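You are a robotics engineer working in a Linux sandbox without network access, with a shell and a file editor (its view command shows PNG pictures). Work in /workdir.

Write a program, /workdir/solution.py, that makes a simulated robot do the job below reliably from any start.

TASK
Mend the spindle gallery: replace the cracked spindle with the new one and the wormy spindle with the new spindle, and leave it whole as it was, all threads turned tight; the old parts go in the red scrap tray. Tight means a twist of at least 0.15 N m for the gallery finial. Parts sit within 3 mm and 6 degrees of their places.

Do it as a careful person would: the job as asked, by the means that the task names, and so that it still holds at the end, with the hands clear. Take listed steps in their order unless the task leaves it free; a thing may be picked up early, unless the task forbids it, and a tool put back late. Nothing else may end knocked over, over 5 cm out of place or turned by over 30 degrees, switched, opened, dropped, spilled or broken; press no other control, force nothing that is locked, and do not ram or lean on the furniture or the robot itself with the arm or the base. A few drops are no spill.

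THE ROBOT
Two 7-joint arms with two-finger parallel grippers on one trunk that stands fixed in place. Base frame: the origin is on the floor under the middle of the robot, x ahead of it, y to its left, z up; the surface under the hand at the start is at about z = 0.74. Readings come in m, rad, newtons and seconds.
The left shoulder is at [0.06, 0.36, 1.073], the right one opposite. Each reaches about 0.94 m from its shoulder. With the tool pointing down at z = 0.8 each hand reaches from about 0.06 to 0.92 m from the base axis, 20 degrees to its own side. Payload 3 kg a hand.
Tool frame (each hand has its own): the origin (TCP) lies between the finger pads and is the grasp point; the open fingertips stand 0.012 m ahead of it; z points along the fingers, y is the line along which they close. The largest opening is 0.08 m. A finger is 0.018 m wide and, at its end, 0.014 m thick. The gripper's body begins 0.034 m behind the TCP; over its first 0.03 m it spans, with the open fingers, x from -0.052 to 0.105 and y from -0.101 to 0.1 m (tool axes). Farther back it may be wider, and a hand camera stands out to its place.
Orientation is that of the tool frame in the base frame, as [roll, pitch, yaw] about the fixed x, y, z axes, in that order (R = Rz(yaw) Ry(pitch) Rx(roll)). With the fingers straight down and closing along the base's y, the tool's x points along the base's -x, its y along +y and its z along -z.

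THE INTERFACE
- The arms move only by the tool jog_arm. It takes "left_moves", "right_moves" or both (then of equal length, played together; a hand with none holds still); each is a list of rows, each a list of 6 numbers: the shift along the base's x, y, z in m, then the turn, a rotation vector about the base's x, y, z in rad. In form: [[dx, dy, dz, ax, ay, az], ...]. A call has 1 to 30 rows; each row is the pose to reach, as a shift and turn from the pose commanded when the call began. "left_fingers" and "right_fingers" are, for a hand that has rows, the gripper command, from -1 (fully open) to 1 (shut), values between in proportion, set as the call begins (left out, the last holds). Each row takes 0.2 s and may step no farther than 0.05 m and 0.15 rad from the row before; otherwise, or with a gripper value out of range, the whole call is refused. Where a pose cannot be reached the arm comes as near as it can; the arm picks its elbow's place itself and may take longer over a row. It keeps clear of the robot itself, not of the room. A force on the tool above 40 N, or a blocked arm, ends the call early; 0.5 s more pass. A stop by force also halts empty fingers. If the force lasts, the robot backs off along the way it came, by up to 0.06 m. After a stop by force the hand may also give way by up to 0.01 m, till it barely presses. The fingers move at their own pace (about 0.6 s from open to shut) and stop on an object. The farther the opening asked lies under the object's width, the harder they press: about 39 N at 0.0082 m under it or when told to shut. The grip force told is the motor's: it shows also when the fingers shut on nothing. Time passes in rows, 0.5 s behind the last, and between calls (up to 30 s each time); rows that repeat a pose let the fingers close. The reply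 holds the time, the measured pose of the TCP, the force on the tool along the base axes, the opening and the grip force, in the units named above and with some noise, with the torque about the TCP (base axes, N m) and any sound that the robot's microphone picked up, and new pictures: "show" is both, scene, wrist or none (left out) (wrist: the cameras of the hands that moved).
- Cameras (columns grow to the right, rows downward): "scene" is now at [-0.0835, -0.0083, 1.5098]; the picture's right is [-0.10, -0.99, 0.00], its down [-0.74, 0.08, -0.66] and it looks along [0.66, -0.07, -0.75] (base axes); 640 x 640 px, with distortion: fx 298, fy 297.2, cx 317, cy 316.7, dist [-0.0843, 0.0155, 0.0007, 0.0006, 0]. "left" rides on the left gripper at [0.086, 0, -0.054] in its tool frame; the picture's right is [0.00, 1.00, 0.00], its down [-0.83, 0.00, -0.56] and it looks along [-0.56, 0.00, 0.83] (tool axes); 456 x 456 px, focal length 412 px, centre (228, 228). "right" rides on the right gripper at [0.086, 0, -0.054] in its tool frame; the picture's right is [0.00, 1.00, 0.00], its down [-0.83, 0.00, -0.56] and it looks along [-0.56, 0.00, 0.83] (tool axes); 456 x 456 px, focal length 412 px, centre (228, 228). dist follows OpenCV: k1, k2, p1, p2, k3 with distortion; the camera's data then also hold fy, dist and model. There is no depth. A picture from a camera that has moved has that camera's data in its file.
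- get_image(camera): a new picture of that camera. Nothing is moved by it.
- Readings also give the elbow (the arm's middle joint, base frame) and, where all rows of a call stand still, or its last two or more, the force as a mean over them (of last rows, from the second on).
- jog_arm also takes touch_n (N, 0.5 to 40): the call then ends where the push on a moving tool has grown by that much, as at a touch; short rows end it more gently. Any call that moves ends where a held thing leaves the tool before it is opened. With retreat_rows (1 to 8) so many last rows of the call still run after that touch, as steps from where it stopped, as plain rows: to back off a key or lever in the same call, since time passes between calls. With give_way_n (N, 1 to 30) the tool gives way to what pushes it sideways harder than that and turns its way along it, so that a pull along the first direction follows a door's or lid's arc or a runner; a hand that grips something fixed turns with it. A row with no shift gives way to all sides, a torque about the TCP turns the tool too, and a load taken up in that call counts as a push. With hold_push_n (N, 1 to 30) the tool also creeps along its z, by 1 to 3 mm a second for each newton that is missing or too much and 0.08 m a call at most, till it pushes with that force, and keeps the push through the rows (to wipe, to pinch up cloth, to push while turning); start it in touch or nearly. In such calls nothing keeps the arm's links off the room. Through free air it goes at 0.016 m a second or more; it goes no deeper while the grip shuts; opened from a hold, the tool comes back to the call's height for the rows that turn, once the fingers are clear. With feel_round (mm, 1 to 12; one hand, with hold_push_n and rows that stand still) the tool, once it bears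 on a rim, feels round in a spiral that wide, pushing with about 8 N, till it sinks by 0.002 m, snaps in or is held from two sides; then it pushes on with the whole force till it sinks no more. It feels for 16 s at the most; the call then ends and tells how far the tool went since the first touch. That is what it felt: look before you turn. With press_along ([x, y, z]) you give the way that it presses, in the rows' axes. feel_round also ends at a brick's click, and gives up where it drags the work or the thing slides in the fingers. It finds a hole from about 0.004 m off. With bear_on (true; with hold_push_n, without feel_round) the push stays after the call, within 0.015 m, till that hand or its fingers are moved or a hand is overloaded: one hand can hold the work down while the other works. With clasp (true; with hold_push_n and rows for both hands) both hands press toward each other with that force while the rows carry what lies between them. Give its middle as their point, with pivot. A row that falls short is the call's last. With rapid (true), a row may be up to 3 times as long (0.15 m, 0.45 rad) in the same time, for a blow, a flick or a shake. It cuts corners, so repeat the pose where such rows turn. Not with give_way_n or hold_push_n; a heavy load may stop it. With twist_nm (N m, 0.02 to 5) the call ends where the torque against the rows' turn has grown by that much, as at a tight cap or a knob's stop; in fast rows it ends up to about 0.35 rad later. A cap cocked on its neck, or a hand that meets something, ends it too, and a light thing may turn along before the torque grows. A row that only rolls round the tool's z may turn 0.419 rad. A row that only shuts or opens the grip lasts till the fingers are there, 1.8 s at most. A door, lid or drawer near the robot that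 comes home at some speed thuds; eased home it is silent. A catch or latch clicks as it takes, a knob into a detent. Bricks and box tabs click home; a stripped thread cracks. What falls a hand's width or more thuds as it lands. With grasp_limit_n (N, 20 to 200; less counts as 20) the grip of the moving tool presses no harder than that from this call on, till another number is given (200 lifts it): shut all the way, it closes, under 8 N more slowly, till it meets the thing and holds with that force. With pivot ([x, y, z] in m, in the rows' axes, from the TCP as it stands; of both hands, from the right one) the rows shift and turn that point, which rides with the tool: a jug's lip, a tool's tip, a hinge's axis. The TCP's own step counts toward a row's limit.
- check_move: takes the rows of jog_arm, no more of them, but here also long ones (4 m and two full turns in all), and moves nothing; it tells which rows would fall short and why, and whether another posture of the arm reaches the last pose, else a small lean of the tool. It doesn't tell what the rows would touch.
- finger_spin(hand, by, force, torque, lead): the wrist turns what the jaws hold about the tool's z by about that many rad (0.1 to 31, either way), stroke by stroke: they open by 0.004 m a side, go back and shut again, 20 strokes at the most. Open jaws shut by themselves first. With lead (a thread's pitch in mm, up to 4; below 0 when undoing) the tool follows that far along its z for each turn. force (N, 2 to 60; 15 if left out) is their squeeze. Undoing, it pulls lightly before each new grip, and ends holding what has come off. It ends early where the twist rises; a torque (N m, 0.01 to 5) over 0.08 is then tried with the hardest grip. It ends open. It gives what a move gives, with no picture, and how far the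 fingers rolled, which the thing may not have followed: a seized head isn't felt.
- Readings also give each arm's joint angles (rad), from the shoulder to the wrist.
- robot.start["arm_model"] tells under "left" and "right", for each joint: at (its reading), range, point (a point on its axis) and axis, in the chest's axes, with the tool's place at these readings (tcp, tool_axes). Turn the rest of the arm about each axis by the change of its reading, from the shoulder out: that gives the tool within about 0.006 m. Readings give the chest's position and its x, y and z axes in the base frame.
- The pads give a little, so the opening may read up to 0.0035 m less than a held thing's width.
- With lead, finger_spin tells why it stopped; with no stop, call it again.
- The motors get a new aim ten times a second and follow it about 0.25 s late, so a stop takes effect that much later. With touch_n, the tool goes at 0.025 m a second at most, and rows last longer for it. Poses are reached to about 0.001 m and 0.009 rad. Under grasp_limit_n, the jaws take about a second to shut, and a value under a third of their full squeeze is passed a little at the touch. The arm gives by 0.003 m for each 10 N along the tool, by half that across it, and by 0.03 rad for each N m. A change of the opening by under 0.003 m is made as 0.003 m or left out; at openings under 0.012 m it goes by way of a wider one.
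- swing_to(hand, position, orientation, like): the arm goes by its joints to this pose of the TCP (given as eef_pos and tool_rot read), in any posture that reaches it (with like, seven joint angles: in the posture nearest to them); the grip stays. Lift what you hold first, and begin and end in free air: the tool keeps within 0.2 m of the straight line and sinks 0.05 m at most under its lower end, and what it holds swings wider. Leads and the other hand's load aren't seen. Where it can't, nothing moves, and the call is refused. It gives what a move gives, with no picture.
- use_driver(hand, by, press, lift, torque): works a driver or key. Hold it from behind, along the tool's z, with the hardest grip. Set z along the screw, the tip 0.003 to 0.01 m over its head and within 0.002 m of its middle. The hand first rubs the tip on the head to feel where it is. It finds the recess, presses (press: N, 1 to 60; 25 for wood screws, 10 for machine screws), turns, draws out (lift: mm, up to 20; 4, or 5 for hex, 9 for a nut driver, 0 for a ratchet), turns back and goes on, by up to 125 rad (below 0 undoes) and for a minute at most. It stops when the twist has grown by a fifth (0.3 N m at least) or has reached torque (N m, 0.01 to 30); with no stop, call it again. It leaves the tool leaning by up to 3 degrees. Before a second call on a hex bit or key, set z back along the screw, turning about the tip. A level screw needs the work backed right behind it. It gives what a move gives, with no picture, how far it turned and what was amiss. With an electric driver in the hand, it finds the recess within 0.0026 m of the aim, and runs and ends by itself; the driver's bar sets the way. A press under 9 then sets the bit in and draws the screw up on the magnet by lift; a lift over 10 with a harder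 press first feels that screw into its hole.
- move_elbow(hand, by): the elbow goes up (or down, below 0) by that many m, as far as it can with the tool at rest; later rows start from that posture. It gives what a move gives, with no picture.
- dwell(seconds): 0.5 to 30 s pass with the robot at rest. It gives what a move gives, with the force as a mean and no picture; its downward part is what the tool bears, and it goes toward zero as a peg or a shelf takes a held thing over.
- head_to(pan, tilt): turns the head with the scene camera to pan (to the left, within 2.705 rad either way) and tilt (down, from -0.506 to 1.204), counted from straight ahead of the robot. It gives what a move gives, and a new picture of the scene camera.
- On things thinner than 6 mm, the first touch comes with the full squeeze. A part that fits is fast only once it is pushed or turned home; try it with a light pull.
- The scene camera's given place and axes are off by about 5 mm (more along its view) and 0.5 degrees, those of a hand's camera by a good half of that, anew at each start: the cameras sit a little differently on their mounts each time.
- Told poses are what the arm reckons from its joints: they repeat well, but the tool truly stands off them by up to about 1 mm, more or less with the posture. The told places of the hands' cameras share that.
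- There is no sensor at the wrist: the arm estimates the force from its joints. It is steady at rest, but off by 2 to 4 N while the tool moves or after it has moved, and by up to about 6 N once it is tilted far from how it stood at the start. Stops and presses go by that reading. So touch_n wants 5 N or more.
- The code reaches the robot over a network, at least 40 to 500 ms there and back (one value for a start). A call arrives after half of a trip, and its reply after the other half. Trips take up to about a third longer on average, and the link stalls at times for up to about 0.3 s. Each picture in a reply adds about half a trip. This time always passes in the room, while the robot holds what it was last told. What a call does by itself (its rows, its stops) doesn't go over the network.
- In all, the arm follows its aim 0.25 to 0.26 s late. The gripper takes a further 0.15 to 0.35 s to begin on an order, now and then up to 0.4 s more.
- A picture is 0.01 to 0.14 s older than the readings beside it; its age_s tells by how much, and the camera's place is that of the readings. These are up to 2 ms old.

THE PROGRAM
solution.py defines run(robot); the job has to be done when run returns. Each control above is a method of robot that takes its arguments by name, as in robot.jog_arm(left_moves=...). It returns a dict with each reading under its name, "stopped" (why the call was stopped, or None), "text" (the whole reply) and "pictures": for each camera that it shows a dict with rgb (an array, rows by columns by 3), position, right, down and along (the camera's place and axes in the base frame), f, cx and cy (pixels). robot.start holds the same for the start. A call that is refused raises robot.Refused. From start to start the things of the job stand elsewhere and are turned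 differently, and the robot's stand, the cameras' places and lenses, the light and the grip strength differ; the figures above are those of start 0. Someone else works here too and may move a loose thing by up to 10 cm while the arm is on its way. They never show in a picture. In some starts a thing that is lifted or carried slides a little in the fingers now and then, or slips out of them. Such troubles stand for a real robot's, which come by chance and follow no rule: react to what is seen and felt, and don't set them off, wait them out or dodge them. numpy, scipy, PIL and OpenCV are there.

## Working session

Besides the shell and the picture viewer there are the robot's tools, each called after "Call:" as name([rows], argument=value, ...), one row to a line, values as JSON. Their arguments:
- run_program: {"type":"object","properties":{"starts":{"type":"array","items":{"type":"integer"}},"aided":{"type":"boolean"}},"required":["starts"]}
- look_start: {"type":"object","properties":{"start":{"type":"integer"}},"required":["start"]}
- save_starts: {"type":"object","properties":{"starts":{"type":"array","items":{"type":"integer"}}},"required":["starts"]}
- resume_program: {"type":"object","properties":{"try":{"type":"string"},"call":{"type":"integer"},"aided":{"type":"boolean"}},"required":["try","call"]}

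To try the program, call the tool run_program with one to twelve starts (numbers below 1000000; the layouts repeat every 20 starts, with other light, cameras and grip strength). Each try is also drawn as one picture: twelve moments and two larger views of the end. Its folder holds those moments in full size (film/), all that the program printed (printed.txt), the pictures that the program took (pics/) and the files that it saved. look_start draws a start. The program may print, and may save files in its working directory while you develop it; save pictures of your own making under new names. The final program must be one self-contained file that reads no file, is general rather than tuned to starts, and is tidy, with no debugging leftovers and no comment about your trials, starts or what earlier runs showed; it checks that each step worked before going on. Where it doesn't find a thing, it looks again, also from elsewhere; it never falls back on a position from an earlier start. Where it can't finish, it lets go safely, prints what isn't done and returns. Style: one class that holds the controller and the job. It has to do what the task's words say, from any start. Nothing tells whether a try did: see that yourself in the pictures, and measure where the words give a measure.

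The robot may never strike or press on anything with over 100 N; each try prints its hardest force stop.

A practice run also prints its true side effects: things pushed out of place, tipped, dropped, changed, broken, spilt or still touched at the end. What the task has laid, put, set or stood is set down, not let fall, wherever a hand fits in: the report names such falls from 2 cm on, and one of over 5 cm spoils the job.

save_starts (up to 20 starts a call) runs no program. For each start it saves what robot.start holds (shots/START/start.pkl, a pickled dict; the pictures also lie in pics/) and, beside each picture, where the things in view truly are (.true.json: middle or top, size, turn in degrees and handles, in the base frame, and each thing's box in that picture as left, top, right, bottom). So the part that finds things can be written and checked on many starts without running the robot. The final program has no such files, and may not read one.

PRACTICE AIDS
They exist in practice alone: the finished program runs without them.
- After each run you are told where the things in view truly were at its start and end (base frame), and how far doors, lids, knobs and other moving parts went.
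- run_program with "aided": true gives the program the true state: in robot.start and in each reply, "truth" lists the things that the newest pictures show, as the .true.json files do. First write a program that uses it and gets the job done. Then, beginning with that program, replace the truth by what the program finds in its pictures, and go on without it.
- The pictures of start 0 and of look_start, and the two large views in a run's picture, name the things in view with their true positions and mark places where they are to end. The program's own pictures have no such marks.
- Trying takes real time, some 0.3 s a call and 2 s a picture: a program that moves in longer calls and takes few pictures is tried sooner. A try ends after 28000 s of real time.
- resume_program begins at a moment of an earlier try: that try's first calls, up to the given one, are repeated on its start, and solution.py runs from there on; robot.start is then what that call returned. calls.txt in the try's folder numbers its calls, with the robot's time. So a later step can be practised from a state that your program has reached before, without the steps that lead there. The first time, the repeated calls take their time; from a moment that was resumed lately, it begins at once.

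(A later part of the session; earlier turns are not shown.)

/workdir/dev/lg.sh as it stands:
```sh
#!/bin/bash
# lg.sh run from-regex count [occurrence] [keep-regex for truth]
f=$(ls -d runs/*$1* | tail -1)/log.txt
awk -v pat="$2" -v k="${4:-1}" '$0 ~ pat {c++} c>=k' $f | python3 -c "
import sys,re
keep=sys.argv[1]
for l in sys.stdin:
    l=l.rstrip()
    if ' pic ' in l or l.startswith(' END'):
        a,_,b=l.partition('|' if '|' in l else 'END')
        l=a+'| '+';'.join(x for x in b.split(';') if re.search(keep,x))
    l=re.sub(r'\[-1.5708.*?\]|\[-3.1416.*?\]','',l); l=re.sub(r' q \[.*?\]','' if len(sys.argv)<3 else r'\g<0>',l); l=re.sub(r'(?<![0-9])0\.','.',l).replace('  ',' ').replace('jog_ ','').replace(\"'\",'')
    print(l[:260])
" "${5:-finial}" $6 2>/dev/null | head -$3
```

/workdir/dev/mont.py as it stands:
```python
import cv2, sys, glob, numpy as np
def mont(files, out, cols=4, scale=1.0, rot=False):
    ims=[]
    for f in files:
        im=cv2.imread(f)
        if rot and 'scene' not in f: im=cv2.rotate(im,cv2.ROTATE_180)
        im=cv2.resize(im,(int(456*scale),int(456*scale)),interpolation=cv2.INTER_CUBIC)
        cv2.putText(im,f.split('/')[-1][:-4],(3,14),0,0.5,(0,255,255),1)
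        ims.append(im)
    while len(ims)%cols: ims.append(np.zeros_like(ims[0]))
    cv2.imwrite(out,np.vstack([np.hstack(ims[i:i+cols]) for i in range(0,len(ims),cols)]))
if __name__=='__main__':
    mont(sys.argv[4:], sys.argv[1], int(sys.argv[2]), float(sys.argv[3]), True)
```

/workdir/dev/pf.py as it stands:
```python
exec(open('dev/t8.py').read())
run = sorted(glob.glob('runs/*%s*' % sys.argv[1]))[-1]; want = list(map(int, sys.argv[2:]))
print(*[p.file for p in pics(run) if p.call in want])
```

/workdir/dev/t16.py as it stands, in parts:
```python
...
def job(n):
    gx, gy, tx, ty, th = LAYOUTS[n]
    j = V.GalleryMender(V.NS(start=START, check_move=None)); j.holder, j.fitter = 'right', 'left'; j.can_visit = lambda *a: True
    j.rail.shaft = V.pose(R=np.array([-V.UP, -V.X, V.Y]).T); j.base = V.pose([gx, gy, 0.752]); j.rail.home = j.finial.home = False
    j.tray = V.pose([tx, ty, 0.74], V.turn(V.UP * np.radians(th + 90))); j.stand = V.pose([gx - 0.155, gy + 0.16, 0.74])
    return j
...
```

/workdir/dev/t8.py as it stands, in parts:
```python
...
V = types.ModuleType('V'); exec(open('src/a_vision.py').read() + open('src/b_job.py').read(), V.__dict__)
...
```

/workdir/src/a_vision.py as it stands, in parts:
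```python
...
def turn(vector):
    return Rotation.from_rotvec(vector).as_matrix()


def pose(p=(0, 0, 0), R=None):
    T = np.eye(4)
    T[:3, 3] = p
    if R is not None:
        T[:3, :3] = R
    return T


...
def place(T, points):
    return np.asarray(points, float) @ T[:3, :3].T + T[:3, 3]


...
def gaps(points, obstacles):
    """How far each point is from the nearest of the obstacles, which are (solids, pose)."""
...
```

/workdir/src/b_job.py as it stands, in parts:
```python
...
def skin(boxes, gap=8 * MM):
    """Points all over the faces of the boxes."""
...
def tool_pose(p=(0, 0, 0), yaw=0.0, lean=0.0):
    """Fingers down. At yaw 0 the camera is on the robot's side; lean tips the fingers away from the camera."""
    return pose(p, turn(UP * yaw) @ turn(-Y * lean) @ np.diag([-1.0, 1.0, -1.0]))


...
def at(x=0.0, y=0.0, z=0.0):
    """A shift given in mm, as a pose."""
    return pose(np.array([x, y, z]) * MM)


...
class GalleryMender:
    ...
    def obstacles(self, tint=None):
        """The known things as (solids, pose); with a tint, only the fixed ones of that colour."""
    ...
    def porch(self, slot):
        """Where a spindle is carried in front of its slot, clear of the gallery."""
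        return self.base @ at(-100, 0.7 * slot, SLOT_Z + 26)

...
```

Call:
run_program(starts=[41,47,51,53,62,65,66,33,37,39,58,59], aided=true)

```text
start 41: the program ran to its end; ended at 1076 s after 375 calls; force stops 0; side effects: none; picture: runs/021_start41/film.png
truly, at the start (base frame, m): spindle middle [0.515, 0.135, 0.808], turned -90.0 degrees; spindle middle [0.67, -0.003, 0.818], turned -90.0 degrees; spindle middle [0.515, 0.075, 0.808], turned -90.0 degrees; spindle middle [0.67, -0.157, 0.818], turned -90.0 degrees; top rail middle [0.67, -0.055, 0.869], turned -90.0 degrees; gallery finial middle [0.67, -0.055, 0.891], turned -90.0 degrees; cracked spindle middle [0.67, 0.047, 0.818], turned -90.0 degrees; wormy spindle middle [0.67, -0.107, 0.818], turned -90.0 degrees; scrap tray top [0.512, -0.159, 0.744], turned -85.0 degrees; red scrap tray middle [0.512, -0.159, 0.757], turned -85.0 degrees; red tape gun middle [0.614, 0.384, 0.769], turned 10.0 degrees; gallery base middle [0.67, -0.055, 0.817], turned -90.0 degrees; spindle gallery leaflet middle [0.867, -0.08, 0.873], turned -102.0 degrees
truly, at the end (base frame, m): spindle middle [0.67, -0.107, 0.818], turned -90.0 degrees; spindle middle [0.671, -0.004, 0.818], turned -90.0 degrees; spindle middle [0.67, 0.046, 0.818], turned -90.0 degrees; spindle middle [0.67, -0.158, 0.818], turned -90.0 degrees; top rail middle [0.67, -0.055, 0.869], turned -90.0 degrees; gallery finial middle [0.67, -0.056, 0.891], turned 151.0 degrees; cracked spindle middle [0.515, -0.173, 0.754], turned -25.0 degrees; wormy spindle middle [0.5, -0.135, 0.754], turned -25.0 degrees; scrap tray top [0.512, -0.159, 0.744], turned -85.0 degrees; red tape gun middle [0.614, 0.384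, 0.769], turned 10.0 degrees; brown carton right bottom flap middle [0.493, 0.605, 0.745], turned to -0.0 degrees (shut 90.0, open 0.0); brown carton back bottom flap middle [0.489, 0.635, 0.751], turned to 0.0 degrees (shut 90.0, open 0.0); red scrap tray middle [0.512, -0.159, 0.757], turned -85.0 degrees; brown carton back wall middle [0.58, 0.635, 0.751], turned to 178.0 degrees (shut 90.0, open 0.0)
truly, parts that move: brown carton right bottom flap turns from 90 (shut) to 0 (open) degrees: -0 at the start, -0 to -0 on the way, -0 at the end; brown carton back bottom flap turns from 90 (shut) to 0 (open) degrees: 0 at the start, 0 to 0 on the way, 0 at the end; brown carton back wall turns from 90 (shut) to 0 (open) degrees: 178 at the start, 178 to 178 on the way, 178 at the end
The gallery is mended.

start 47: the program ran to its end; ended at 1040 s after 379 calls; force stops 0; side effects: none; picture: runs/021_start47/film.png
truly, at the start (base frame, m): spindle middle [0.515, 0.135, 0.808], turned -90.0 degrees; spindle middle [0.67, -0.003, 0.818], turned -90.0 degrees; spindle middle [0.515, 0.075, 0.808], turned -90.0 degrees; spindle middle [0.67, -0.157, 0.818], turned -90.0 degrees; top rail middle [0.67, -0.055, 0.869], turned -90.0 degrees; gallery finial middle [0.67, -0.055, 0.891], turned -90.0 degrees; cracked spindle middle [0.67, 0.047, 0.818], turned -90.0 degrees; wormy spindle middle [0.67, -0.107, 0.818], turned -90.0 degrees; scrap tray top [0.506, -0.134, 0.744], turned -103.0 degrees; red scrap tray middle [0.506, -0.134, 0.757], turned -103.0 degrees; red tape gun middle [0.614, 0.384, 0.769], turned 10.0 degrees; gallery base middle [0.67, -0.055, 0.817], turned -90.0 degrees
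truly, at the end (base frame, m): spindle middle [0.67, -0.108, 0.818], turned -90.0 degrees; spindle middle [0.67, -0.004, 0.818], turned -90.0 degrees; spindle middle [0.67, 0.046, 0.818], turned -91.0 degrees; spindle middle [0.669, -0.158, 0.818], turned -90.0 degrees; top rail middle [0.67, -0.055, 0.869], turned -90.0 degrees; gallery finial middle [0.67, -0.055, 0.891], turned -129.0 degrees; cracked spindle middle [0.495, -0.136, 0.754], turned -177.0 degrees; wormy spindle middle [0.53, -0.146, 0.754], turned 167.0 degrees; scrap tray top [0.506, -0.134, 0.744], turned -103.0 degrees; red tape gun middle [0.614, 0.384, 0.769], turned 10.0 degrees; brown carton right bottom flap middle [0.492, 0.605, 0.745], turned to -0.0 degrees (shut 90.0, open 0.0); brown carton back bottom flap middle [0.488, 0.635, 0.751], turned to 0.0 degrees (shut 90.0, open 0.0); brown carton right wall middle [0.58, 0.605, 0.745], turned to 2.0 degrees (shut 90.0, open 0.0); brown carton back wall middle [0.58, 0.635, 0.751], turned to 178.0 degrees (shut 90.0, open 0.0)
truly, parts that move: brown carton right bottom flap turns from 90 (shut) to 0 (open) degrees: -0 at the start, -0 to -0 on the way, -0 at the end; brown carton back bottom flap turns from 90 (shut) to 0 (open) degrees: 0 at the start, 0 to 0 on the way, 0 at the end; brown carton right wall turns from 90 (shut) to 0 (open) degrees: 2 at the start, 2 to 2 on the way, 2 at the end; brown carton back wall turns from 90 (shut) to 0 (open) degrees: 178 at the start, 178 to 178 on the way, 178 at the end
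The gallery is mended.

start 51: the program ran to its end; ended at 1225 s after 436 calls; force stops 0; side effects: none; picture: runs/021_start51/film.png
truly, at the start (base frame, m): spindle middle [0.515, 0.135, 0.808], turned -90.0 degrees; spindle middle [0.67, -0.003, 0.818], turned -90.0 degrees; spindle middle [0.515, 0.075, 0.808], turned -90.0 degrees; spindle middle [0.67, -0.157, 0.818], turned -90.0 degrees; top rail middle [0.67, -0.055, 0.869], turned -90.0 degrees; gallery finial middle [0.67, -0.055, 0.891], turned -90.0 degrees; cracked spindle middle [0.67, 0.047, 0.818], turned -90.0 degrees; wormy spindle middle [0.67, -0.107, 0.818], turned -90.0 degrees; scrap tray top [0.503, -0.184, 0.744], turned -83.0 degrees; red tape gun middle [0.614, 0.384, 0.769], turned 10.0 degrees; red scrap tray middle [0.503, -0.184, 0.757], turned -83.0 degrees; spindle gallery leaflet middle [0.903, 0.021, 0.873], turned -102.0 degrees; gallery base middle [0.67, -0.055, 0.817], turned -90.0 degrees
truly, at the end (base frame, m): spindle middle [0.669, -0.107, 0.818], turned -96.0 degrees; spindle middle [0.67, -0.003, 0.818], turned -95.0 degrees; spindle middle [0.671, 0.047, 0.818], turned -94.0 degrees; spindle middle [0.669, -0.157, 0.818], turned -98.0 degrees; top rail middle [0.67, -0.055, 0.869], turned -90.0 degrees; gallery finial middle [0.67, -0.055, 0.891], turned 148.0 degrees; cracked spindle middle [0.5, -0.189, 0.754], turned 157.0 degrees; wormy spindle middle [0.485, -0.169, 0.754], turned 157.0 degrees; scrap tray top [0.503, -0.184, 0.744], turned -83.0 degrees; red tape gun middle [0.614, 0.384, 0.769], turned 10.0 degrees; brown carton right bottom flap middle [0.493, 0.605, 0.745], turned to -0.0 degrees (shut 90.0, open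 0.0); brown carton back bottom flap middle [0.489, 0.635, 0.751], turned to 0.0 degrees (shut 90.0, open 0.0); red scrap tray middle [0.503, -0.184, 0.757], turned -83.0 degrees; brown carton back wall middle [0.58, 0.635, 0.751], turned to 178.0 degrees (shut 90.0, open 0.0)
truly, parts that move: brown carton right bottom flap turns from 90 (shut) to 0 (open) degrees: -0 at the start, -0 to -0 on the way, -0 at the end; brown carton back bottom flap turns from 90 (shut) to 0 (open) degrees: 0 at the start, 0 to 0 on the way, 0 at the end; brown carton back wall turns from 90 (shut) to 0 (open) degrees: 178 at the start, 178 to 178 on the way, 178 at the end
Setback: the top rail slipped out of the right hand.
Setback: the top rail slipped out of the right hand.
The gallery is mended.

start 53: the program ran to its end; ended at 1103 s after 383 calls; force stops 0; side effects: none; picture: runs/021_start53/film.png
truly, at the start (base frame, m): spindle middle [0.465, 0.185, 0.808], turned -90.0 degrees; spindle middle [0.62, 0.047, 0.818], turned -90.0 degrees; spindle middle [0.465, 0.125, 0.808], turned -90.0 degrees; spindle middle [0.62, -0.107, 0.818], turned -90.0 degrees; top rail middle [0.62, -0.005, 0.869], turned -90.0 degrees; gallery finial middle [0.62, -0.005, 0.891], turned -90.0 degrees; cracked spindle middle [0.62, 0.097, 0.818], turned -90.0 degrees; wormy spindle middle [0.62, -0.057, 0.818], turned -90.0 degrees; scrap tray top [0.467, -0.104, 0.744], turned -95.0 degrees; red scrap tray middle [0.467, -0.104, 0.757], turned -95.0 degrees; gallery base middle [0.62, -0.005, 0.817], turned -90.0 degrees; red tape gun middle [0.564, 0.434, 0.769], turned 10.0 degrees
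truly, at the end (base frame, m): spindle middle [0.619, -0.057, 0.818], turned -92.0 degrees; spindle middle [0.619, 0.047, 0.818], turned -94.0 degrees; spindle middle [0.619, 0.098, 0.818], turned -89.0 degrees; spindle middle [0.619, -0.107, 0.818], turned -91.0 degrees; top rail middle [0.62, -0.004, 0.869], turned -90.0 degrees; gallery finial middle [0.619, -0.004, 0.891], turned 139.0 degrees; cracked spindle middle [0.459, -0.13, 0.754], turned -155.0 degrees; wormy spindle middle [0.474, -0.061, 0.754], turned 55.0 degrees; scrap tray top [0.467, -0.104, 0.744], turned -95.0 degrees; red tape gun middle [0.564, 0.434, 0.769], turned 10.0 degrees; brown carton right bottom flap middle [0.442, 0.655, 0.745], turned to -0.0 degrees (shut 90.0, open 0.0); brown carton back bottom flap middle [0.438, 0.685, 0.751], turned to 0.0 degrees (shut 90.0, open 0.0); brown carton right wall middle [0.53, 0.655, 0.745], turned to 2.0 degrees (shut 90.0, open 0.0)
truly, parts that move: brown carton right bottom flap turns from 90 (shut) to 0 (open) degrees: -0 at the start, -0 to -0 on the way, -0 at the end; brown carton back bottom flap turns from 90 (shut) to 0 (open) degrees: 0 at the start, 0 to 0 on the way, 0 at the end; brown carton right wall turns from 90 (shut) to 0 (open) degrees: 2 at the start, 2 to 2 on the way, 2 at the end
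The gallery is mended.

start 62: the program ran to its end; ended at 1072 s after 398 calls; force stops 0; side effects: none; picture: runs/021_start62/film.png
truly, at the start (base frame, m): spindle middle [0.565, 0.085, 0.808], turned -90.0 degrees; spindle middle [0.72, -0.053, 0.818], turned -90.0 degrees; spindle middle [0.565, 0.025, 0.808], turned -90.0 degrees; spindle middle [0.72, -0.207, 0.818], turned -90.0 degrees; top rail middle [0.72, -0.105, 0.869], turned -90.0 degrees; gallery finial middle [0.72, -0.105, 0.891], turned -90.0 degrees; cracked spindle middle [0.72, -0.003, 0.818], turned -90.0 degrees; wormy spindle middle [0.72, -0.157, 0.818], turned -90.0 degrees; scrap tray top [0.557, -0.152, 0.744], turned 167.0 degrees; red tape gun middle [0.664, 0.334, 0.769], turned 10.0 degrees; red scrap tray middle [0.557, -0.152, 0.757], turned 167.0 degrees; gallery base middle [0.72, -0.105, 0.817], turned -90.0 degrees
truly, at the end (base frame, m): spindle middle [0.72, -0.157, 0.818], turned -90.0 degrees; spindle middle [0.721, -0.054, 0.818], turned -90.0 degrees; spindle middle [0.721, -0.004, 0.818], turned -91.0 degrees; spindle middle [0.72, -0.208, 0.818], turned -91.0 degrees; top rail middle [0.72, -0.105, 0.869], turned -90.0 degrees; gallery finial middle [0.72, -0.106, 0.891], turned -82.0 degrees; cracked spindle middle [0.532, -0.148, 0.754], turned 122.0 degrees; wormy spindle middle [0.595, -0.16, 0.754], turned 137.0 degrees; scrap tray top [0.557, -0.152, 0.744], turned 167.0 degrees; brown carton right bottom flap middle [0.543, 0.555, 0.745], turned to -0.0 degrees (shut 90.0, open 0.0); brown carton back bottom flap middle [0.539, 0.585, 0.751], turned to 0.0 degrees (shut 90.0, open 0.0); red tape gun middle [0.664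, 0.334, 0.769], turned 10.0 degrees; brown carton back wall middle [0.63, 0.585, 0.751], turned to 178.0 degrees (shut 90.0, open 0.0)
truly, parts that move: brown carton right bottom flap turns from 90 (shut) to 0 (open) degrees: -0 at the start, -0 to -0 on the way, -0 at the end; brown carton back bottom flap turns from 90 (shut) to 0 (open) degrees: 0 at the start, 0 to 0 on the way, 0 at the end; brown carton right wall turns from 90 (shut) to 0 (open) degrees: 2 at the start, 2 to 2 on the way, 2 at the end; brown carton back wall turns from 90 (shut) to 0 (open) degrees: 178 at the start, 178 to 178 on the way, 178 at the end
The gallery is mended.

start 65: the program ran to its end; ended at 1159 s after 428 calls; force stops 0; side effects: none; picture: runs/021_start65/film.png
truly, at the start (base frame, m): spindle middle [0.615, 0.135, 0.808], turned -90.0 degrees; spindle middle [0.77, -0.003, 0.818], turned -90.0 degrees; spindle middle [0.615, 0.075, 0.808], turned -90.0 degrees; spindle middle [0.77, -0.157, 0.818], turned -90.0 degrees; top rail middle [0.77, -0.055, 0.869], turned -90.0 degrees; gallery finial middle [0.77, -0.055, 0.891], turned -90.0 degrees; cracked spindle middle [0.77, 0.047, 0.818], turned -90.0 degrees; wormy spindle middle [0.77, -0.107, 0.818], turned -90.0 degrees; scrap tray top [0.629, -0.161, 0.744], turned 94.0 degrees; red scrap tray middle [0.629, -0.161, 0.757], turned 94.0 degrees; red tape gun middle [0.714, 0.384, 0.769], turned 10.0 degrees; gallery base middle [0.77, -0.055, 0.817], turned -90.0 degrees
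truly, at the end (base frame, m): spindle middle [0.769, -0.108, 0.818], turned -91.0 degrees; spindle middle [0.77, -0.004, 0.818], turned -90.0 degrees; spindle middle [0.77, 0.046, 0.818], turned -87.0 degrees; spindle middle [0.769, -0.158, 0.818], turned -90.0 degrees; top rail middle [0.771, -0.056, 0.869], turned -90.0 degrees; gallery finial middle [0.77, -0.056, 0.891], turned -30.0 degrees; cracked spindle middle [0.63, -0.148, 0.754], turned 139.0 degrees; wormy spindle middle [0.637, -0.192, 0.754], turned 130.0 degrees; scrap tray top [0.629, -0.161, 0.744], turned 94.0 degrees; brown carton right bottom flap middle [0.593, 0.605, 0.745], turned to -0.0 degrees (shut 90.0, open 0.0); brown carton back bottom flap middle [0.589, 0.635, 0.751], turned to 0.0 degrees (shut 90.0, open 0.0)
truly, parts that move: brown carton right bottom flap turns from 90 (shut) to 0 (open) degrees: -0 at the start, -0 to -0 on the way, -0 at the end; brown carton back bottom flap turns from 90 (shut) to 0 (open) degrees: 0 at the start, 0 to 0 on the way, 0 at the end
Setback: the top rail slipped out of the right hand.
The gallery is mended.

start 66: the program ran to its end; ended at 1008 s after 370 calls; force stops 0; side effects: none; picture: runs/021_start66/film.png
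truly, at the start (base frame, m): spindle middle [0.515, 0.185, 0.808], turned -90.0 degrees; spindle middle [0.67, 0.047, 0.818], turned -90.0 degrees; spindle middle [0.515, 0.125, 0.808], turned -90.0 degrees; spindle middle [0.67, -0.107, 0.818], turned -90.0 degrees; top rail middle [0.67, -0.005, 0.869], turned -90.0 degrees; gallery finial middle [0.67, -0.005, 0.891], turned -90.0 degrees; cracked spindle middle [0.67, 0.097, 0.818], turned -90.0 degrees; wormy spindle middle [0.67, -0.057, 0.818], turned -90.0 degrees; scrap tray top [0.512, -0.167, 0.744], turned -85.0 degrees; red tape gun middle [0.614, 0.434, 0.769], turned 10.0 degrees; red scrap tray middle [0.512, -0.167, 0.757], turned -85.0 degrees; gallery base middle [0.67, -0.005, 0.817], turned -90.0 degrees; spindle gallery leaflet middle [0.85, 0.028, 0.873], turned -89.0 degrees
truly, at the end (base frame, m): spindle middle [0.67, -0.056, 0.818], turned -91.0 degrees; spindle middle [0.669, 0.048, 0.818], turned -90.0 degrees; spindle middle [0.67, 0.098, 0.818], turned -82.0 degrees; spindle middle [0.669, -0.106, 0.818], turned -90.0 degrees; top rail middle [0.67, -0.004, 0.869], turned -90.0 degrees; gallery finial middle [0.67, -0.004, 0.891], turned 147.0 degrees; cracked spindle middle [0.498, -0.141, 0.754], turned -24.0 degrees; wormy spindle middle [0.511, -0.192, 0.754], turned 155.0 degrees; scrap tray top [0.512, -0.167, 0.744], turned -85.0 degrees; red tape gun middle [0.614, 0.434, 0.769], turned 10.0 degrees; red scrap tray middle [0.512, -0.167, 0.757], turned -85.0 degrees; brown carton right bottom flap middle [0.492, 0.655, 0.745], turned to -0.0 degrees (shut 90.0, open 0.0)
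truly, parts that move: brown carton right bottom flap turns from 90 (shut) to 0 (open) degrees: -0 at the start, -0 to -0 on the way, -0 at the end; brown carton back bottom flap turns from 90 (shut) to 0 (open) degrees: 0 at the start, 0 to 0 on the way, 0 at the end
The gallery is mended.

start 33: the program ran to its end; ended at 999 s after 399 calls; force stops 0; side effects: none; picture: runs/021_start33/film.png
truly, at the start (base frame, m): spindle middle [0.465, 0.185, 0.808], turned -90.0 degrees; spindle middle [0.62, 0.047, 0.818], turned -90.0 degrees; spindle middle [0.465, 0.125, 0.808], turned -90.0 degrees; spindle middle [0.62, -0.107, 0.818], turned -90.0 degrees; top rail middle [0.62, -0.005, 0.869], turned -90.0 degrees; gallery finial middle [0.62, -0.005, 0.891], turned -90.0 degrees; cracked spindle middle [0.62, 0.097, 0.818], turned -90.0 degrees; wormy spindle middle [0.62, -0.057, 0.818], turned -90.0 degrees; scrap tray top [0.467, -0.104, 0.744], turned -95.0 degrees; red tape gun middle [0.564, 0.434, 0.769], turned 10.0 degrees; red scrap tray middle [0.467, -0.104, 0.757], turned -95.0 degrees; gallery base middle [0.62, -0.005, 0.817], turned -90.0 degrees
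truly, at the end (base frame, m): spindle middle [0.62, -0.057, 0.818], turned -90.0 degrees; spindle middle [0.62, 0.047, 0.818], turned -89.0 degrees; spindle middle [0.62, 0.098, 0.818], turned -90.0 degrees; spindle middle [0.62, -0.107, 0.818], turned -90.0 degrees; top rail middle [0.619, -0.006, 0.869], turned -90.0 degrees; gallery finial middle [0.62, -0.005, 0.891], turned -141.0 degrees; cracked spindle middle [0.456, -0.128, 0.754], turned -155.0 degrees; wormy spindle middle [0.468, -0.082, 0.754], turned 25.0 degrees; scrap tray top [0.467, -0.104, 0.744], turned -95.0 degrees; red tape gun middle [0.564, 0.434, 0.769], turned 10.0 degrees; brown carton right bottom flap middle [0.443, 0.655, 0.745], turned to -0.0 degrees (shut 90.0, open 0.0); brown carton back bottom flap middle [0.439, 0.685, 0.751], turned to 0.0 degrees (shut 90.0, open 0.0); brown carton right wall middle [0.53, 0.655, 0.745], turned to 2.0 degrees (shut 90.0, open 0.0)
truly, parts that move: brown carton right bottom flap turns from 90 (shut) to 0 (open) degrees: -0 at the start, -0 to -0 on the way, -0 at the end; brown carton back bottom flap turns from 90 (shut) to 0 (open) degrees: 0 at the start, 0 to 0 on the way, 0 at the end; brown carton right wall turns from 90 (shut) to 0 (open) degrees: 2 at the start, 2 to 2 on the way, 2 at the end
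Setback: the top rail slipped out of the right hand.
The gallery is mended.

start 37: the program ran to its end; ended at 939 s after 367 calls; force stops 0; side effects: none; picture: runs/021_start37/film.png
truly, at the start (base frame, m): spindle middle [0.515, 0.235, 0.808], turned -90.0 degrees; spindle middle [0.67, 0.097, 0.818], turned -90.0 degrees; spindle middle [0.515, 0.175, 0.808], turned -90.0 degrees; spindle middle [0.67, -0.057, 0.818], turned -90.0 degrees; top rail middle [0.67, 0.045, 0.869], turned -90.0 degrees; gallery finial middle [0.67, 0.045, 0.891], turned -90.0 degrees; cracked spindle middle [0.67, 0.147, 0.818], turned -90.0 degrees; wormy spindle middle [0.67, -0.007, 0.818], turned -90.0 degrees; scrap tray top [0.503, -0.034, 0.744], turned -84.0 degrees; gallery base middle [0.67, 0.045, 0.817], turned -90.0 degrees; red scrap tray middle [0.503, -0.034, 0.757], turned -84.0 degrees; red tape gun middle [0.614, 0.484, 0.769], turned 10.0 degrees; spindle gallery leaflet middle [0.929, -0.006, 0.873], turned -89.0 degrees
truly, at the end (base frame, m): spindle middle [0.67, -0.008, 0.818], turned -82.0 degrees; spindle middle [0.671, 0.097, 0.818], turned -76.0 degrees; spindle middle [0.671, 0.147, 0.818], turned -85.0 degrees; spindle middle [0.67, -0.058, 0.818], turned -83.0 degrees; top rail middle [0.67, 0.044, 0.869], turned -90.0 degrees; gallery finial middle [0.67, 0.045, 0.891], turned -61.0 degrees; cracked spindle middle [0.506, -0.016, 0.754], turned -144.0 degrees; wormy spindle middle [0.488, -0.056, 0.754], turned -159.0 degrees; scrap tray top [0.503, -0.034, 0.744], turned -84.0 degrees; red tape gun middle [0.614, 0.484, 0.769], turned 10.0 degrees
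The gallery is mended.

start 39: the program ran to its end; ended at 578 s after 235 calls; force stops 0; side effects: none; picture: runs/021_start39/film.png
truly, at the start (base frame, m): spindle middle [0.465, 0.185, 0.808], turned -90.0 degrees; spindle middle [0.62, 0.047, 0.818], turned -90.0 degrees; spindle middle [0.465, 0.125, 0.808], turned -90.0 degrees; spindle middle [0.62, -0.107, 0.818], turned -90.0 degrees; top rail middle [0.62, -0.005, 0.869], turned -90.0 degrees; gallery finial middle [0.62, -0.005, 0.891], turned -90.0 degrees; cracked spindle middle [0.62, 0.097, 0.818], turned -90.0 degrees; wormy spindle middle [0.62, -0.057, 0.818], turned -90.0 degrees; scrap tray top [0.464, -0.131, 0.744], turned -77.0 degrees; red tape gun middle [0.564, 0.434, 0.769], turned 10.0 degrees; red scrap tray middle [0.464, -0.131, 0.757], turned -77.0 degrees; gallery base middle [0.62, -0.005, 0.817], turned -90.0 degrees
truly, at the end (base frame, m): spindle middle [0.465, 0.185, 0.808], turned -90.0 degrees; spindle middle [0.62, 0.048, 0.818], turned -90.0 degrees; spindle middle [0.465, 0.125, 0.808], turned -90.0 degrees; spindle middle [0.62, -0.106, 0.818], turned -90.0 degrees; top rail middle [0.621, -0.555, 0.747], turned -90.0 degrees; gallery finial middle [0.478, 0.015, 0.755], turned -109.0 degrees; cracked spindle middle [0.62, 0.098, 0.818], turned -90.0 degrees; wormy spindle middle [0.62, -0.055, 0.818], turned -90.0 degrees; scrap tray top [0.464, -0.131, 0.744], turned -77.0 degrees; red tape gun middle [0.564, 0.434, 0.769], turned 10.0 degrees; brown carton right bottom flap middle [0.442, 0.655, 0.745], turned to -0.0 degrees (shut 90.0, open 0.0); brown carton back bottom flap middle [0.438, 0.685, 0.751], turned to 0.0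 degrees (shut 90.0, open 0.0); brown carton right wall middle [0.53, 0.655, 0.745], turned to 2.0 degrees (shut 90.0, open 0.0)
truly, parts that move: brown carton right bottom flap turns from 90 (shut) to 0 (open) degrees: -0 at the start, -0 to -0 on the way, -0 at the end; brown carton back bottom flap turns from 90 (shut) to 0 (open) degrees: 0 at the start, 0 to 0 on the way, 0 at the end; brown carton right wall turns from 90 (shut) to 0 (open) degrees: 2 at the start, 2 to 2 on the way, 2 at the end
Setback: the left hand bears on something.
Setback: the left hand bears on something.
Setback: the left hand bears on something.
Setback: the left hand bears on something.
Setback: the left hand bears on something.
Setback: the left hand bears on something.
Giving up: too many setbacks in one step.
Not done: the cracked spindle is not in the tray; the cracked spindle is not replaced; the wormy spindle is not in the tray; the wormy spindle is not replaced; the finial is not tight; the top rail is not back on.

start 58: the program ran to its end; ended at 1059 s after 383 calls; force stops 0; side effects: none; picture: runs/021_start58/film.png
truly, at the start (base frame, m): spindle middle [0.515, 0.135, 0.808], turned -90.0 degrees; spindle middle [0.67, -0.003, 0.818], turned -90.0 degrees; spindle middle [0.515, 0.075, 0.808], turned -90.0 degrees; spindle middle [0.67, -0.157, 0.818], turned -90.0 degrees; top rail middle [0.67, -0.055, 0.869], turned -90.0 degrees; gallery finial middle [0.67, -0.055, 0.891], turned -90.0 degrees; cracked spindle middle [0.67, 0.047, 0.818], turned -90.0 degrees; wormy spindle middle [0.67, -0.107, 0.818], turned -90.0 degrees; scrap tray top [0.501, -0.204, 0.744], turned -83.0 degrees; red scrap tray middle [0.501, -0.204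, 0.757], turned -83.0 degrees; red tape gun middle [0.614, 0.384, 0.769], turned 10.0 degrees; gallery base middle [0.67, -0.055, 0.817], turned -90.0 degrees
truly, at the end (base frame, m): spindle middle [0.67, -0.106, 0.818], turned -90.0 degrees; spindle middle [0.67, -0.003, 0.818], turned -90.0 degrees; spindle middle [0.67, 0.048, 0.818], turned -90.0 degrees; spindle middle [0.67, -0.156, 0.818], turned -91.0 degrees; top rail middle [0.67, -0.054, 0.869], turned -90.0 degrees; gallery finial middle [0.67, -0.055, 0.891], turned 147.0 degrees; cracked spindle middle [0.486, -0.187, 0.754], turned 152.0 degrees; wormy spindle middle [0.507, -0.246, 0.754], turned 127.0 degrees; scrap tray top [0.501, -0.204, 0.744], turned -83.0 degrees; red tape gun middle [0.614, 0.384, 0.769], turned 10.0 degrees; brown carton right bottom flap middle [0.492, 0.605, 0.745], turned to -0.0 degrees (shut 90.0, open 0.0); red scrap tray middle [0.501, -0.204, 0.757], turned -83.0 degrees; brown carton back bottom flap middle [0.488, 0.635, 0.751], turned to 0.0 degrees (shut 90.0, open 0.0); brown carton back wall middle [0.58, 0.635, 0.751], turned to 178.0 degrees (shut 90.0, open 0.0)
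truly, parts that move: brown carton right bottom flap turns from 90 (shut) to 0 (open) degrees: -0 at the start, -0 to -0 on the way, -0 at the end; brown carton back bottom flap turns from 90 (shut) to 0 (open) degrees: 0 at the start, 0 to 0 on the way, 0 at the end; brown carton right wall turns from 90 (shut) to 0 (open) degrees: 2 at the start, 2 to 2 on the way, 2 at the end; brown carton back wall turns from 90 (shut) to 0 (open) degrees: 178 at the start, 178 to 178 on the way, 178 at the end
The gallery is mended.

start 59: the program ran to its end; ended at 922 s after 366 calls; force stops 0; side effects: none; picture: runs/021_start59/film.png
truly, at the start (base frame, m): spindle middle [0.465, 0.185, 0.808], turned -90.0 degrees; spindle middle [0.62, 0.047, 0.818], turned -90.0 degrees; spindle middle [0.465, 0.125, 0.808], turned -90.0 degrees; spindle middle [0.62, -0.107, 0.818], turned -90.0 degrees; top rail middle [0.62, -0.005, 0.869], turned -90.0 degrees; gallery finial middle [0.62, -0.005, 0.891], turned -90.0 degrees; cracked spindle middle [0.62, 0.097, 0.818], turned -90.0 degrees; wormy spindle middle [0.62, -0.057, 0.818], turned -90.0 degrees; scrap tray top [0.464, -0.131, 0.744], turned -77.0 degrees; red tape gun middle [0.564, 0.434, 0.769], turned 10.0 degrees; red scrap tray middle [0.464, -0.131, 0.757], turned -77.0 degrees; gallery base middle [0.62, -0.005, 0.817], turned -90.0 degrees; spindle gallery leaflet middle [0.819, 0.09, 0.873], turned -82.0 degrees
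truly, at the end (base frame, m): spindle middle [0.619, -0.058, 0.818], turned -101.0 degrees; spindle middle [0.619, 0.046, 0.818], turned -90.0 degrees; spindle middle [0.62, 0.097, 0.818], turned -90.0 degrees; spindle middle [0.62, -0.108, 0.818], turned -90.0 degrees; top rail middle [0.62, -0.006, 0.869], turned -90.0 degrees; gallery finial middle [0.619, -0.006, 0.891], turned 143.0 degrees; cracked spindle middle [0.448, -0.14, 0.754], turned -151.0 degrees; wormy spindle middle [0.464, -0.114, 0.754], turned -152.0 degrees; scrap tray top [0.464, -0.131, 0.744], turned -77.0 degrees; red tape gun middle [0.564, 0.434, 0.769], turned 10.0 degrees; brown carton right bottom flap middle [0.443, 0.655, 0.745], turned to -0.0 degrees (shut 90.0, open 0.0); brown carton back bottom flap middle [0.439, 0.685, 0.751], turned to 0.0 degrees (shut 90.0, open 0.0); brown carton right wall middle [0.53, 0.655, 0.745], turned to 2.0 degrees (shut 90.0, open 0.0)
truly, parts that move: brown carton right bottom flap turns from 90 (shut) to 0 (open) degrees: -0 at the start, -0 to -0 on the way, -0 at the end; brown carton back bottom flap turns from 90 (shut) to 0 (open) degrees: 0 at the start, 0 to 0 on the way, 0 at the end; brown carton right wall turns from 90 (shut) to 0 (open) degrees: 2 at the start, 2 to 2 on the way, 2 at the end
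The gallery is mended.
```

```bash
cd /workdir && dev/lg.sh 021_start39 "> draw_spindle" 32 1 "cracked|base" q | cut -c1-330
```

```text
  > draw_spindle cracked spindle <[.6188 .0982 .7746] h.1 t.0> <[.5189 .0673 .8006] h.1 t.0> (.7, .6)
  > park left
    #141 426.1s l n14 -> [.4215, .4092, 1.1005] [-3.135, .0, 3.14] F [-1.9, 1.3, -1.2] Tz -.04 o .0796 .0 q [.7, -.8, -.7, 2.5, -.5, 1.3, .3]
  > stance [2] [2]
  < stance <[.  .  .083] h162.8 t139.9>
   #143 428.4s l n1 {left_fingers: .1499999999999999} -> [.4204, .4101, 1.1003] [-3.135, .0, 3.14] F [-1.4, -.3, -2.4] Tz -.06 o .0343 .0 q [.7, -.8, -.7, 2.5, -.5, 1.3, .3]
   #144 431.1s l n10 -> [.5968, .1045, .922] [-3.14, .695, 2.845] F [-1.4, 1.9, .0] Tz -.06 o .0343 .0 q [1.0, .3, -.6, 2.4, -.1, -.3, .4]
   #145 432.0s l n1 -> [.5974, .1051, .8999] [3.14, .705, 2.843] F [-1.8, .3, -.6] Tz .02 o .0343 .1 q [1.0, .4, -.5, 2.4, -.1, -.4, .4]
   #146 pic left | cracked sp [.62, .097, .818] y-90 t0; base [.619, -.005, .817] y-90 t0
  < locate <[.6213 .097 .7752] h.1 t.1> s.87 c.76
   #147 435.2s l n5 {touch_n: 10} -> [.6215, .0958, .8604] [3.138, .696, 2.841] F [-2.2, -1.3, 5.4] Tz .15 o .0343 .1 q [.8, .6, -.4, 2.3, -.2, -.4, .4]
   #148 436.1s l n1 -> [.6218, .0958, .8603] [3.14, .702, 2.847] F [-1.0, -2.2, 10.3] Tz .0 o .0339 .2 q [.9, .6, -.4, 2.3, -.1, -.4, .4]
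   #149 437.1s l n1 -> [.6217, .096, .8602] [3.136, .704, 2.843] F [.2, -4.1, 13.3] Tz .01 o .0339 .0 q [.9, .6, -.4, 2.3, -.1, -.4, .4]
   #150 438.0s l n1 -> [.6213, .0961, .86] [3.133, .702, 2.834] F [2.0, -6.0, 16.1] Tz -.07 o .0339 .0 q [.9, .6, -.4, 2.3, -.2, -.4, .4]
  XX draw_spindle the left hand bears on something
  #151 439.9s l n4 {touch_n: 20} -> [.6199, .1003, .8821] [-3.133, .698, 2.852] F [-.2, 1.5, -1.3] Tz -.18 o .0343 .0 q [.8, .5, -.4, 2.3, -.2, -.4, .4]
 > scrap_spindle cracked spindle 102
  > seek_tray left
  > seek left scrap tray red <[ .4658 -.1331 .7406] h12.5 t.0> 
    #152 441.0s l n2 -> [.6199, .1003, .9221] [-3.135, .696, 2.852] F [-.2, -.1, -.5] Tz .01 o .0343 .1 q [.9, .4, -.5, 2.4, -.2, -.3, .4]
    #153 444.2s l n9 -> [.3884, -.1321, 1.0293] [-3.138, -.15, -3.14] F [-1.4, 2.4, .2] Tz .07 o .0343 .0 q [1.3, .2, -.3, 1.9, .2, 1.1, .8]
    #154 pic left | cracked sp [.619, .098, .818] y-90 t0; base [.619, -.004, .817] y-90 t0
   < locate <[ .4662 -.1306 .7406] h12.6 t.0> s.45 c.62
  < seek <[ .4662 -.1306 .7406] h12.6 t.0>
  > draw_spindle cracked spindle <[.6188 .0982 .7746] h.1 t.0> <[.5189 .0673 .8006] h.1 t.0> (.7, .6)
  > park left
    #155 449.1s l n14 -> [.4198, .4084, 1.1003] [3.14, -.003, 3.14] F [-.5, .6, -1.0] Tz -.11 o .0343 .0 q [.7, -.8, -.7, 2.5, -.5, 1.3, .3]
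  > stance [2] [2]
  < stance <[.  .  .083] h162.8 t139.9>
   #157 450.9s l n1 {left_fingers: .1499999999999999} -> [.4188, .4091, 1.1002] [3.14, -.003, 3.14] F [-.3, -.5, -1.4] Tz -.09 o .0343 .1 q [.7, -.8, -.7, 2.5, -.5, 1.3, .3]
   #158 453.9s l n10 -> [.5977, .1057, .922] [3.14, .705, 2.84] F [-.8, .4, -.9] Tz .0 o .0343 .1 q [.9, .3, -.5, 2.4, -.0, -.3, .3]
   #159 454.9s l n1 -> [.5969, .1036, .8995] [-3.14, .7, 2.848] F [-1.3, .2, .0] Tz .02 o .0343 .0 q [.9, .4, -.5, 2.4, -.0, -.3, .3]
```

```bash
cd /workdir && for r in runs/021_*; do echo $r $(grep "< stance" $r/log.txt | sed 's/.*\] h\(.*\) t\(.*\)>/\1,\2/' | tr '\n' ' '); done; grep "< seek <\|< mount" runs/021_start39/log.txt | head -5; cat > dev/t18.py <<'EOF'
exec(open('dev/t16.py').read().split("def one")[0])
j = job(19)
for stocked in ([-30, 30], [30]):
  j.stocked = stocked
  for slot in (102, -52):
    print('stocked', stocked, 'slot', slot)
    for lean in (0.25, 0.4, 0.5, 0.55, 0.6, 0.7, 0.8):
        row = []
        for yaw in (-0.9, -0.6, -0.45, -0.3, -0.15, 0, 0.15, 0.3, 0.45, 0.6):
            g = V.pose(R=V.turn(V.UP * yaw)) @ V.tool_pose([0, 0, 0.083], 0, lean)
            row.append('%3.0f/%2.0f' % tuple(1e3 * V.gaps(V.place(T @ g, V.skin(V.HAND, 0.004)), j.obstacles()).min() for T in (j.base @ V.at(0, slot, 22), j.porch(slot))))
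        print('  lean %.2f' % lean, *row)
EOF
python3 dev/t18.py; python3 dev/mont.py /tmp/m.png 2 1 $(python3 dev/pf.py 021_start39 146) runs/021_start39/film/$(ls runs/021_start39/film | sed -n 9p)
```

```text
runs/021_start33 180.0,139.9 180.0,157.1 180.0,157.1 180.0,139.9 180.0,157.1 180.0,157.1
runs/021_start37 180.0,139.9 180.0,157.1 180.0,157.1 180.0,139.9 180.0,157.1 180.0,157.1
runs/021_start39 162.8,139.9 162.8,139.9 162.8,139.9 162.8,139.9 162.8,139.9 162.8,139.9
runs/021_start41 180.0,139.9 180.0,157.1 180.0,157.1 180.0,139.9 180.0,157.1 180.0,157.1
runs/021_start47 180.0,139.9 180.0,157.1 180.0,157.1 180.0,139.9 180.0,157.1 180.0,157.1
runs/021_start51 180.0,139.9 180.0,157.1 180.0,157.1 180.0,139.9 180.0,157.1 180.0,157.1
runs/021_start53 180.0,139.9 180.0,157.1 180.0,157.1 180.0,139.9 180.0,157.1 180.0,157.1
runs/021_start58 180.0,139.9 180.0,157.1 180.0,157.1 180.0,139.9 180.0,157.1 180.0,157.1
runs/021_start59 180.0,139.9 180.0,157.1 180.0,157.1 180.0,139.9 180.0,157.1 180.0,157.1
runs/021_start62 180.0,139.9 180.0,157.1 180.0,157.1 180.0,139.9 180.0,157.1 180.0,157.1
runs/021_start65 180.0,139.9 180.0,157.1 180.0,157.1 180.0,139.9 180.0,157.1 180.0,157.1
runs/021_start66 180.0,139.9 180.0,157.1 180.0,157.1 180.0,139.9 180.0,157.1 180.0,157.1
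  < mount [-0.0013 -0.0047  0.0001 -0.0049  0.0058  0.0026] <[ 0.6211 -0.0057  0.7533] h-0.0 t0.0>
   < seek <[0.4659 0.154  0.7413] h-180.0 t0.0>
  < mount [ 0.0008  0.0011  0.0022 -0.0029 -0.0015  0.0033] <[ 0.6191 -0.0038  0.7526] h0.1 t0.0>
   < seek <[ 0.4644 -0.1305  0.7406] h12.8 t0.0>
    < seek <[ 0.4658 -0.1331  0.7406] h12.5 t0.0>
stocked [-30, 30] slot 102
  lean 0.25  11/38  10/44  10/47  12/49  13/53   9/51   6/48   3/48  12/48  12/48
  lean 0.40   6/20   6/30   7/34  10/38  13/44  10/45   4/44   0/44   7/44   8/44
  lean 0.50   2/ 8   3/21   6/26   9/30  12/38  11/41   4/40   0/40   3/40   4/41
  lean 0.55   1/ 4   2/17   5/22   9/27   8/35   8/40   3/39   0/39   1/39   3/40
  lean 0.60   0/ 2   1/12   4/18   5/24   4/33   4/38   3/37   0/37   0/37   1/38
  lean 0.70   0/ 1   0/ 5   3/11   5/18   4/29   4/34   3/33   0/33   0/33   0/35
  lean 0.80   0/ 0   0/ 0   2/ 5   7/14   6/26   5/30   3/29   0/29   0/29   0/32
stocked [-30, 30] slot -52
  lean 0.25   8/43   3/53   4/60   5/68   7/77   9/74  11/76  10/71  12/60  12/53
  lean 0.40   3/45   0/57   1/64   4/73   7/72  10/70  10/74   6/76   8/65   8/57
  lean 0.50   1/43   0/59   0/66   3/75   7/69  11/68   9/72   2/79   4/68   4/59
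  lean 0.55   0/43   0/59   0/68   3/74   7/67  11/67   9/72   1/79   3/69   3/60
  lean 0.60   0/42   0/60   0/69   1/72   7/66  12/66   9/71   1/78   2/71   1/61
  lean 0.70   0/40   0/61   0/71   0/69   5/63  13/64   8/69   0/72   0/73   0/63
  lean 0.80   0/38   0/61   0/64   0/64   5/60  15/60   8/60   0/61   0/65   0/64
stocked [30] slot 102
  lean 0.25  11/38  10/54  10/62  12/66  13/58   9/51   6/50   3/52  12/56  12/49
  lean 0.40   6/20   6/43   7/59  10/60  13/52  10/46   4/45   0/48   7/54   8/54
  lean 0.50   2/ 8   3/39   6/56   9/57  13/48  11/42   4/42   0/45   3/52   4/56
  lean 0.55   1/ 4   2/37   5/55   9/55  13/46  11/40   3/41   0/44   1/51   3/58
  lean 0.60   0/ 2   1/37   4/54   8/53  13/44  12/38   3/39   0/43   0/50   1/59
  lean 0.70   0/ 1   0/37   3/54   8/49  13/40  13/34   3/35   0/40   0/48   0/59
  lean 0.80   0/ 1   0/37   2/54   8/46  13/36  15/30   3/32   0/37   0/46   0/59
stocked [30] slot -52
  lean 0.25   8/43   3/53   4/60   5/68   7/79   9/82  11/81  10/71  12/60  12/53
  lean 0.40   3/45   0/57   1/64   4/73   7/85  10/92  10/87   6/76   8/65   8/57
  lean 0.50   1/43   0/59   0/66   3/76   7/88  11/95   9/90   2/79   4/68   4/59
  lean 0.55   0/43   0/59   0/68   3/78   7/90  11/89   9/89   1/81   3/69   3/60
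  lean 0.60   0/42   0/60   0/69   1/79   7/84  12/83   9/83   1/82   2/71   1/61
  lean 0.70   0/40   0/61   0/71   0/76   5/72  13/71   8/71   0/72   0/73   0/63
  lean 0.80   0/39   0/62   0/71   0/64   5/60  15/60   8/60   0/61   0/65   0/64
```

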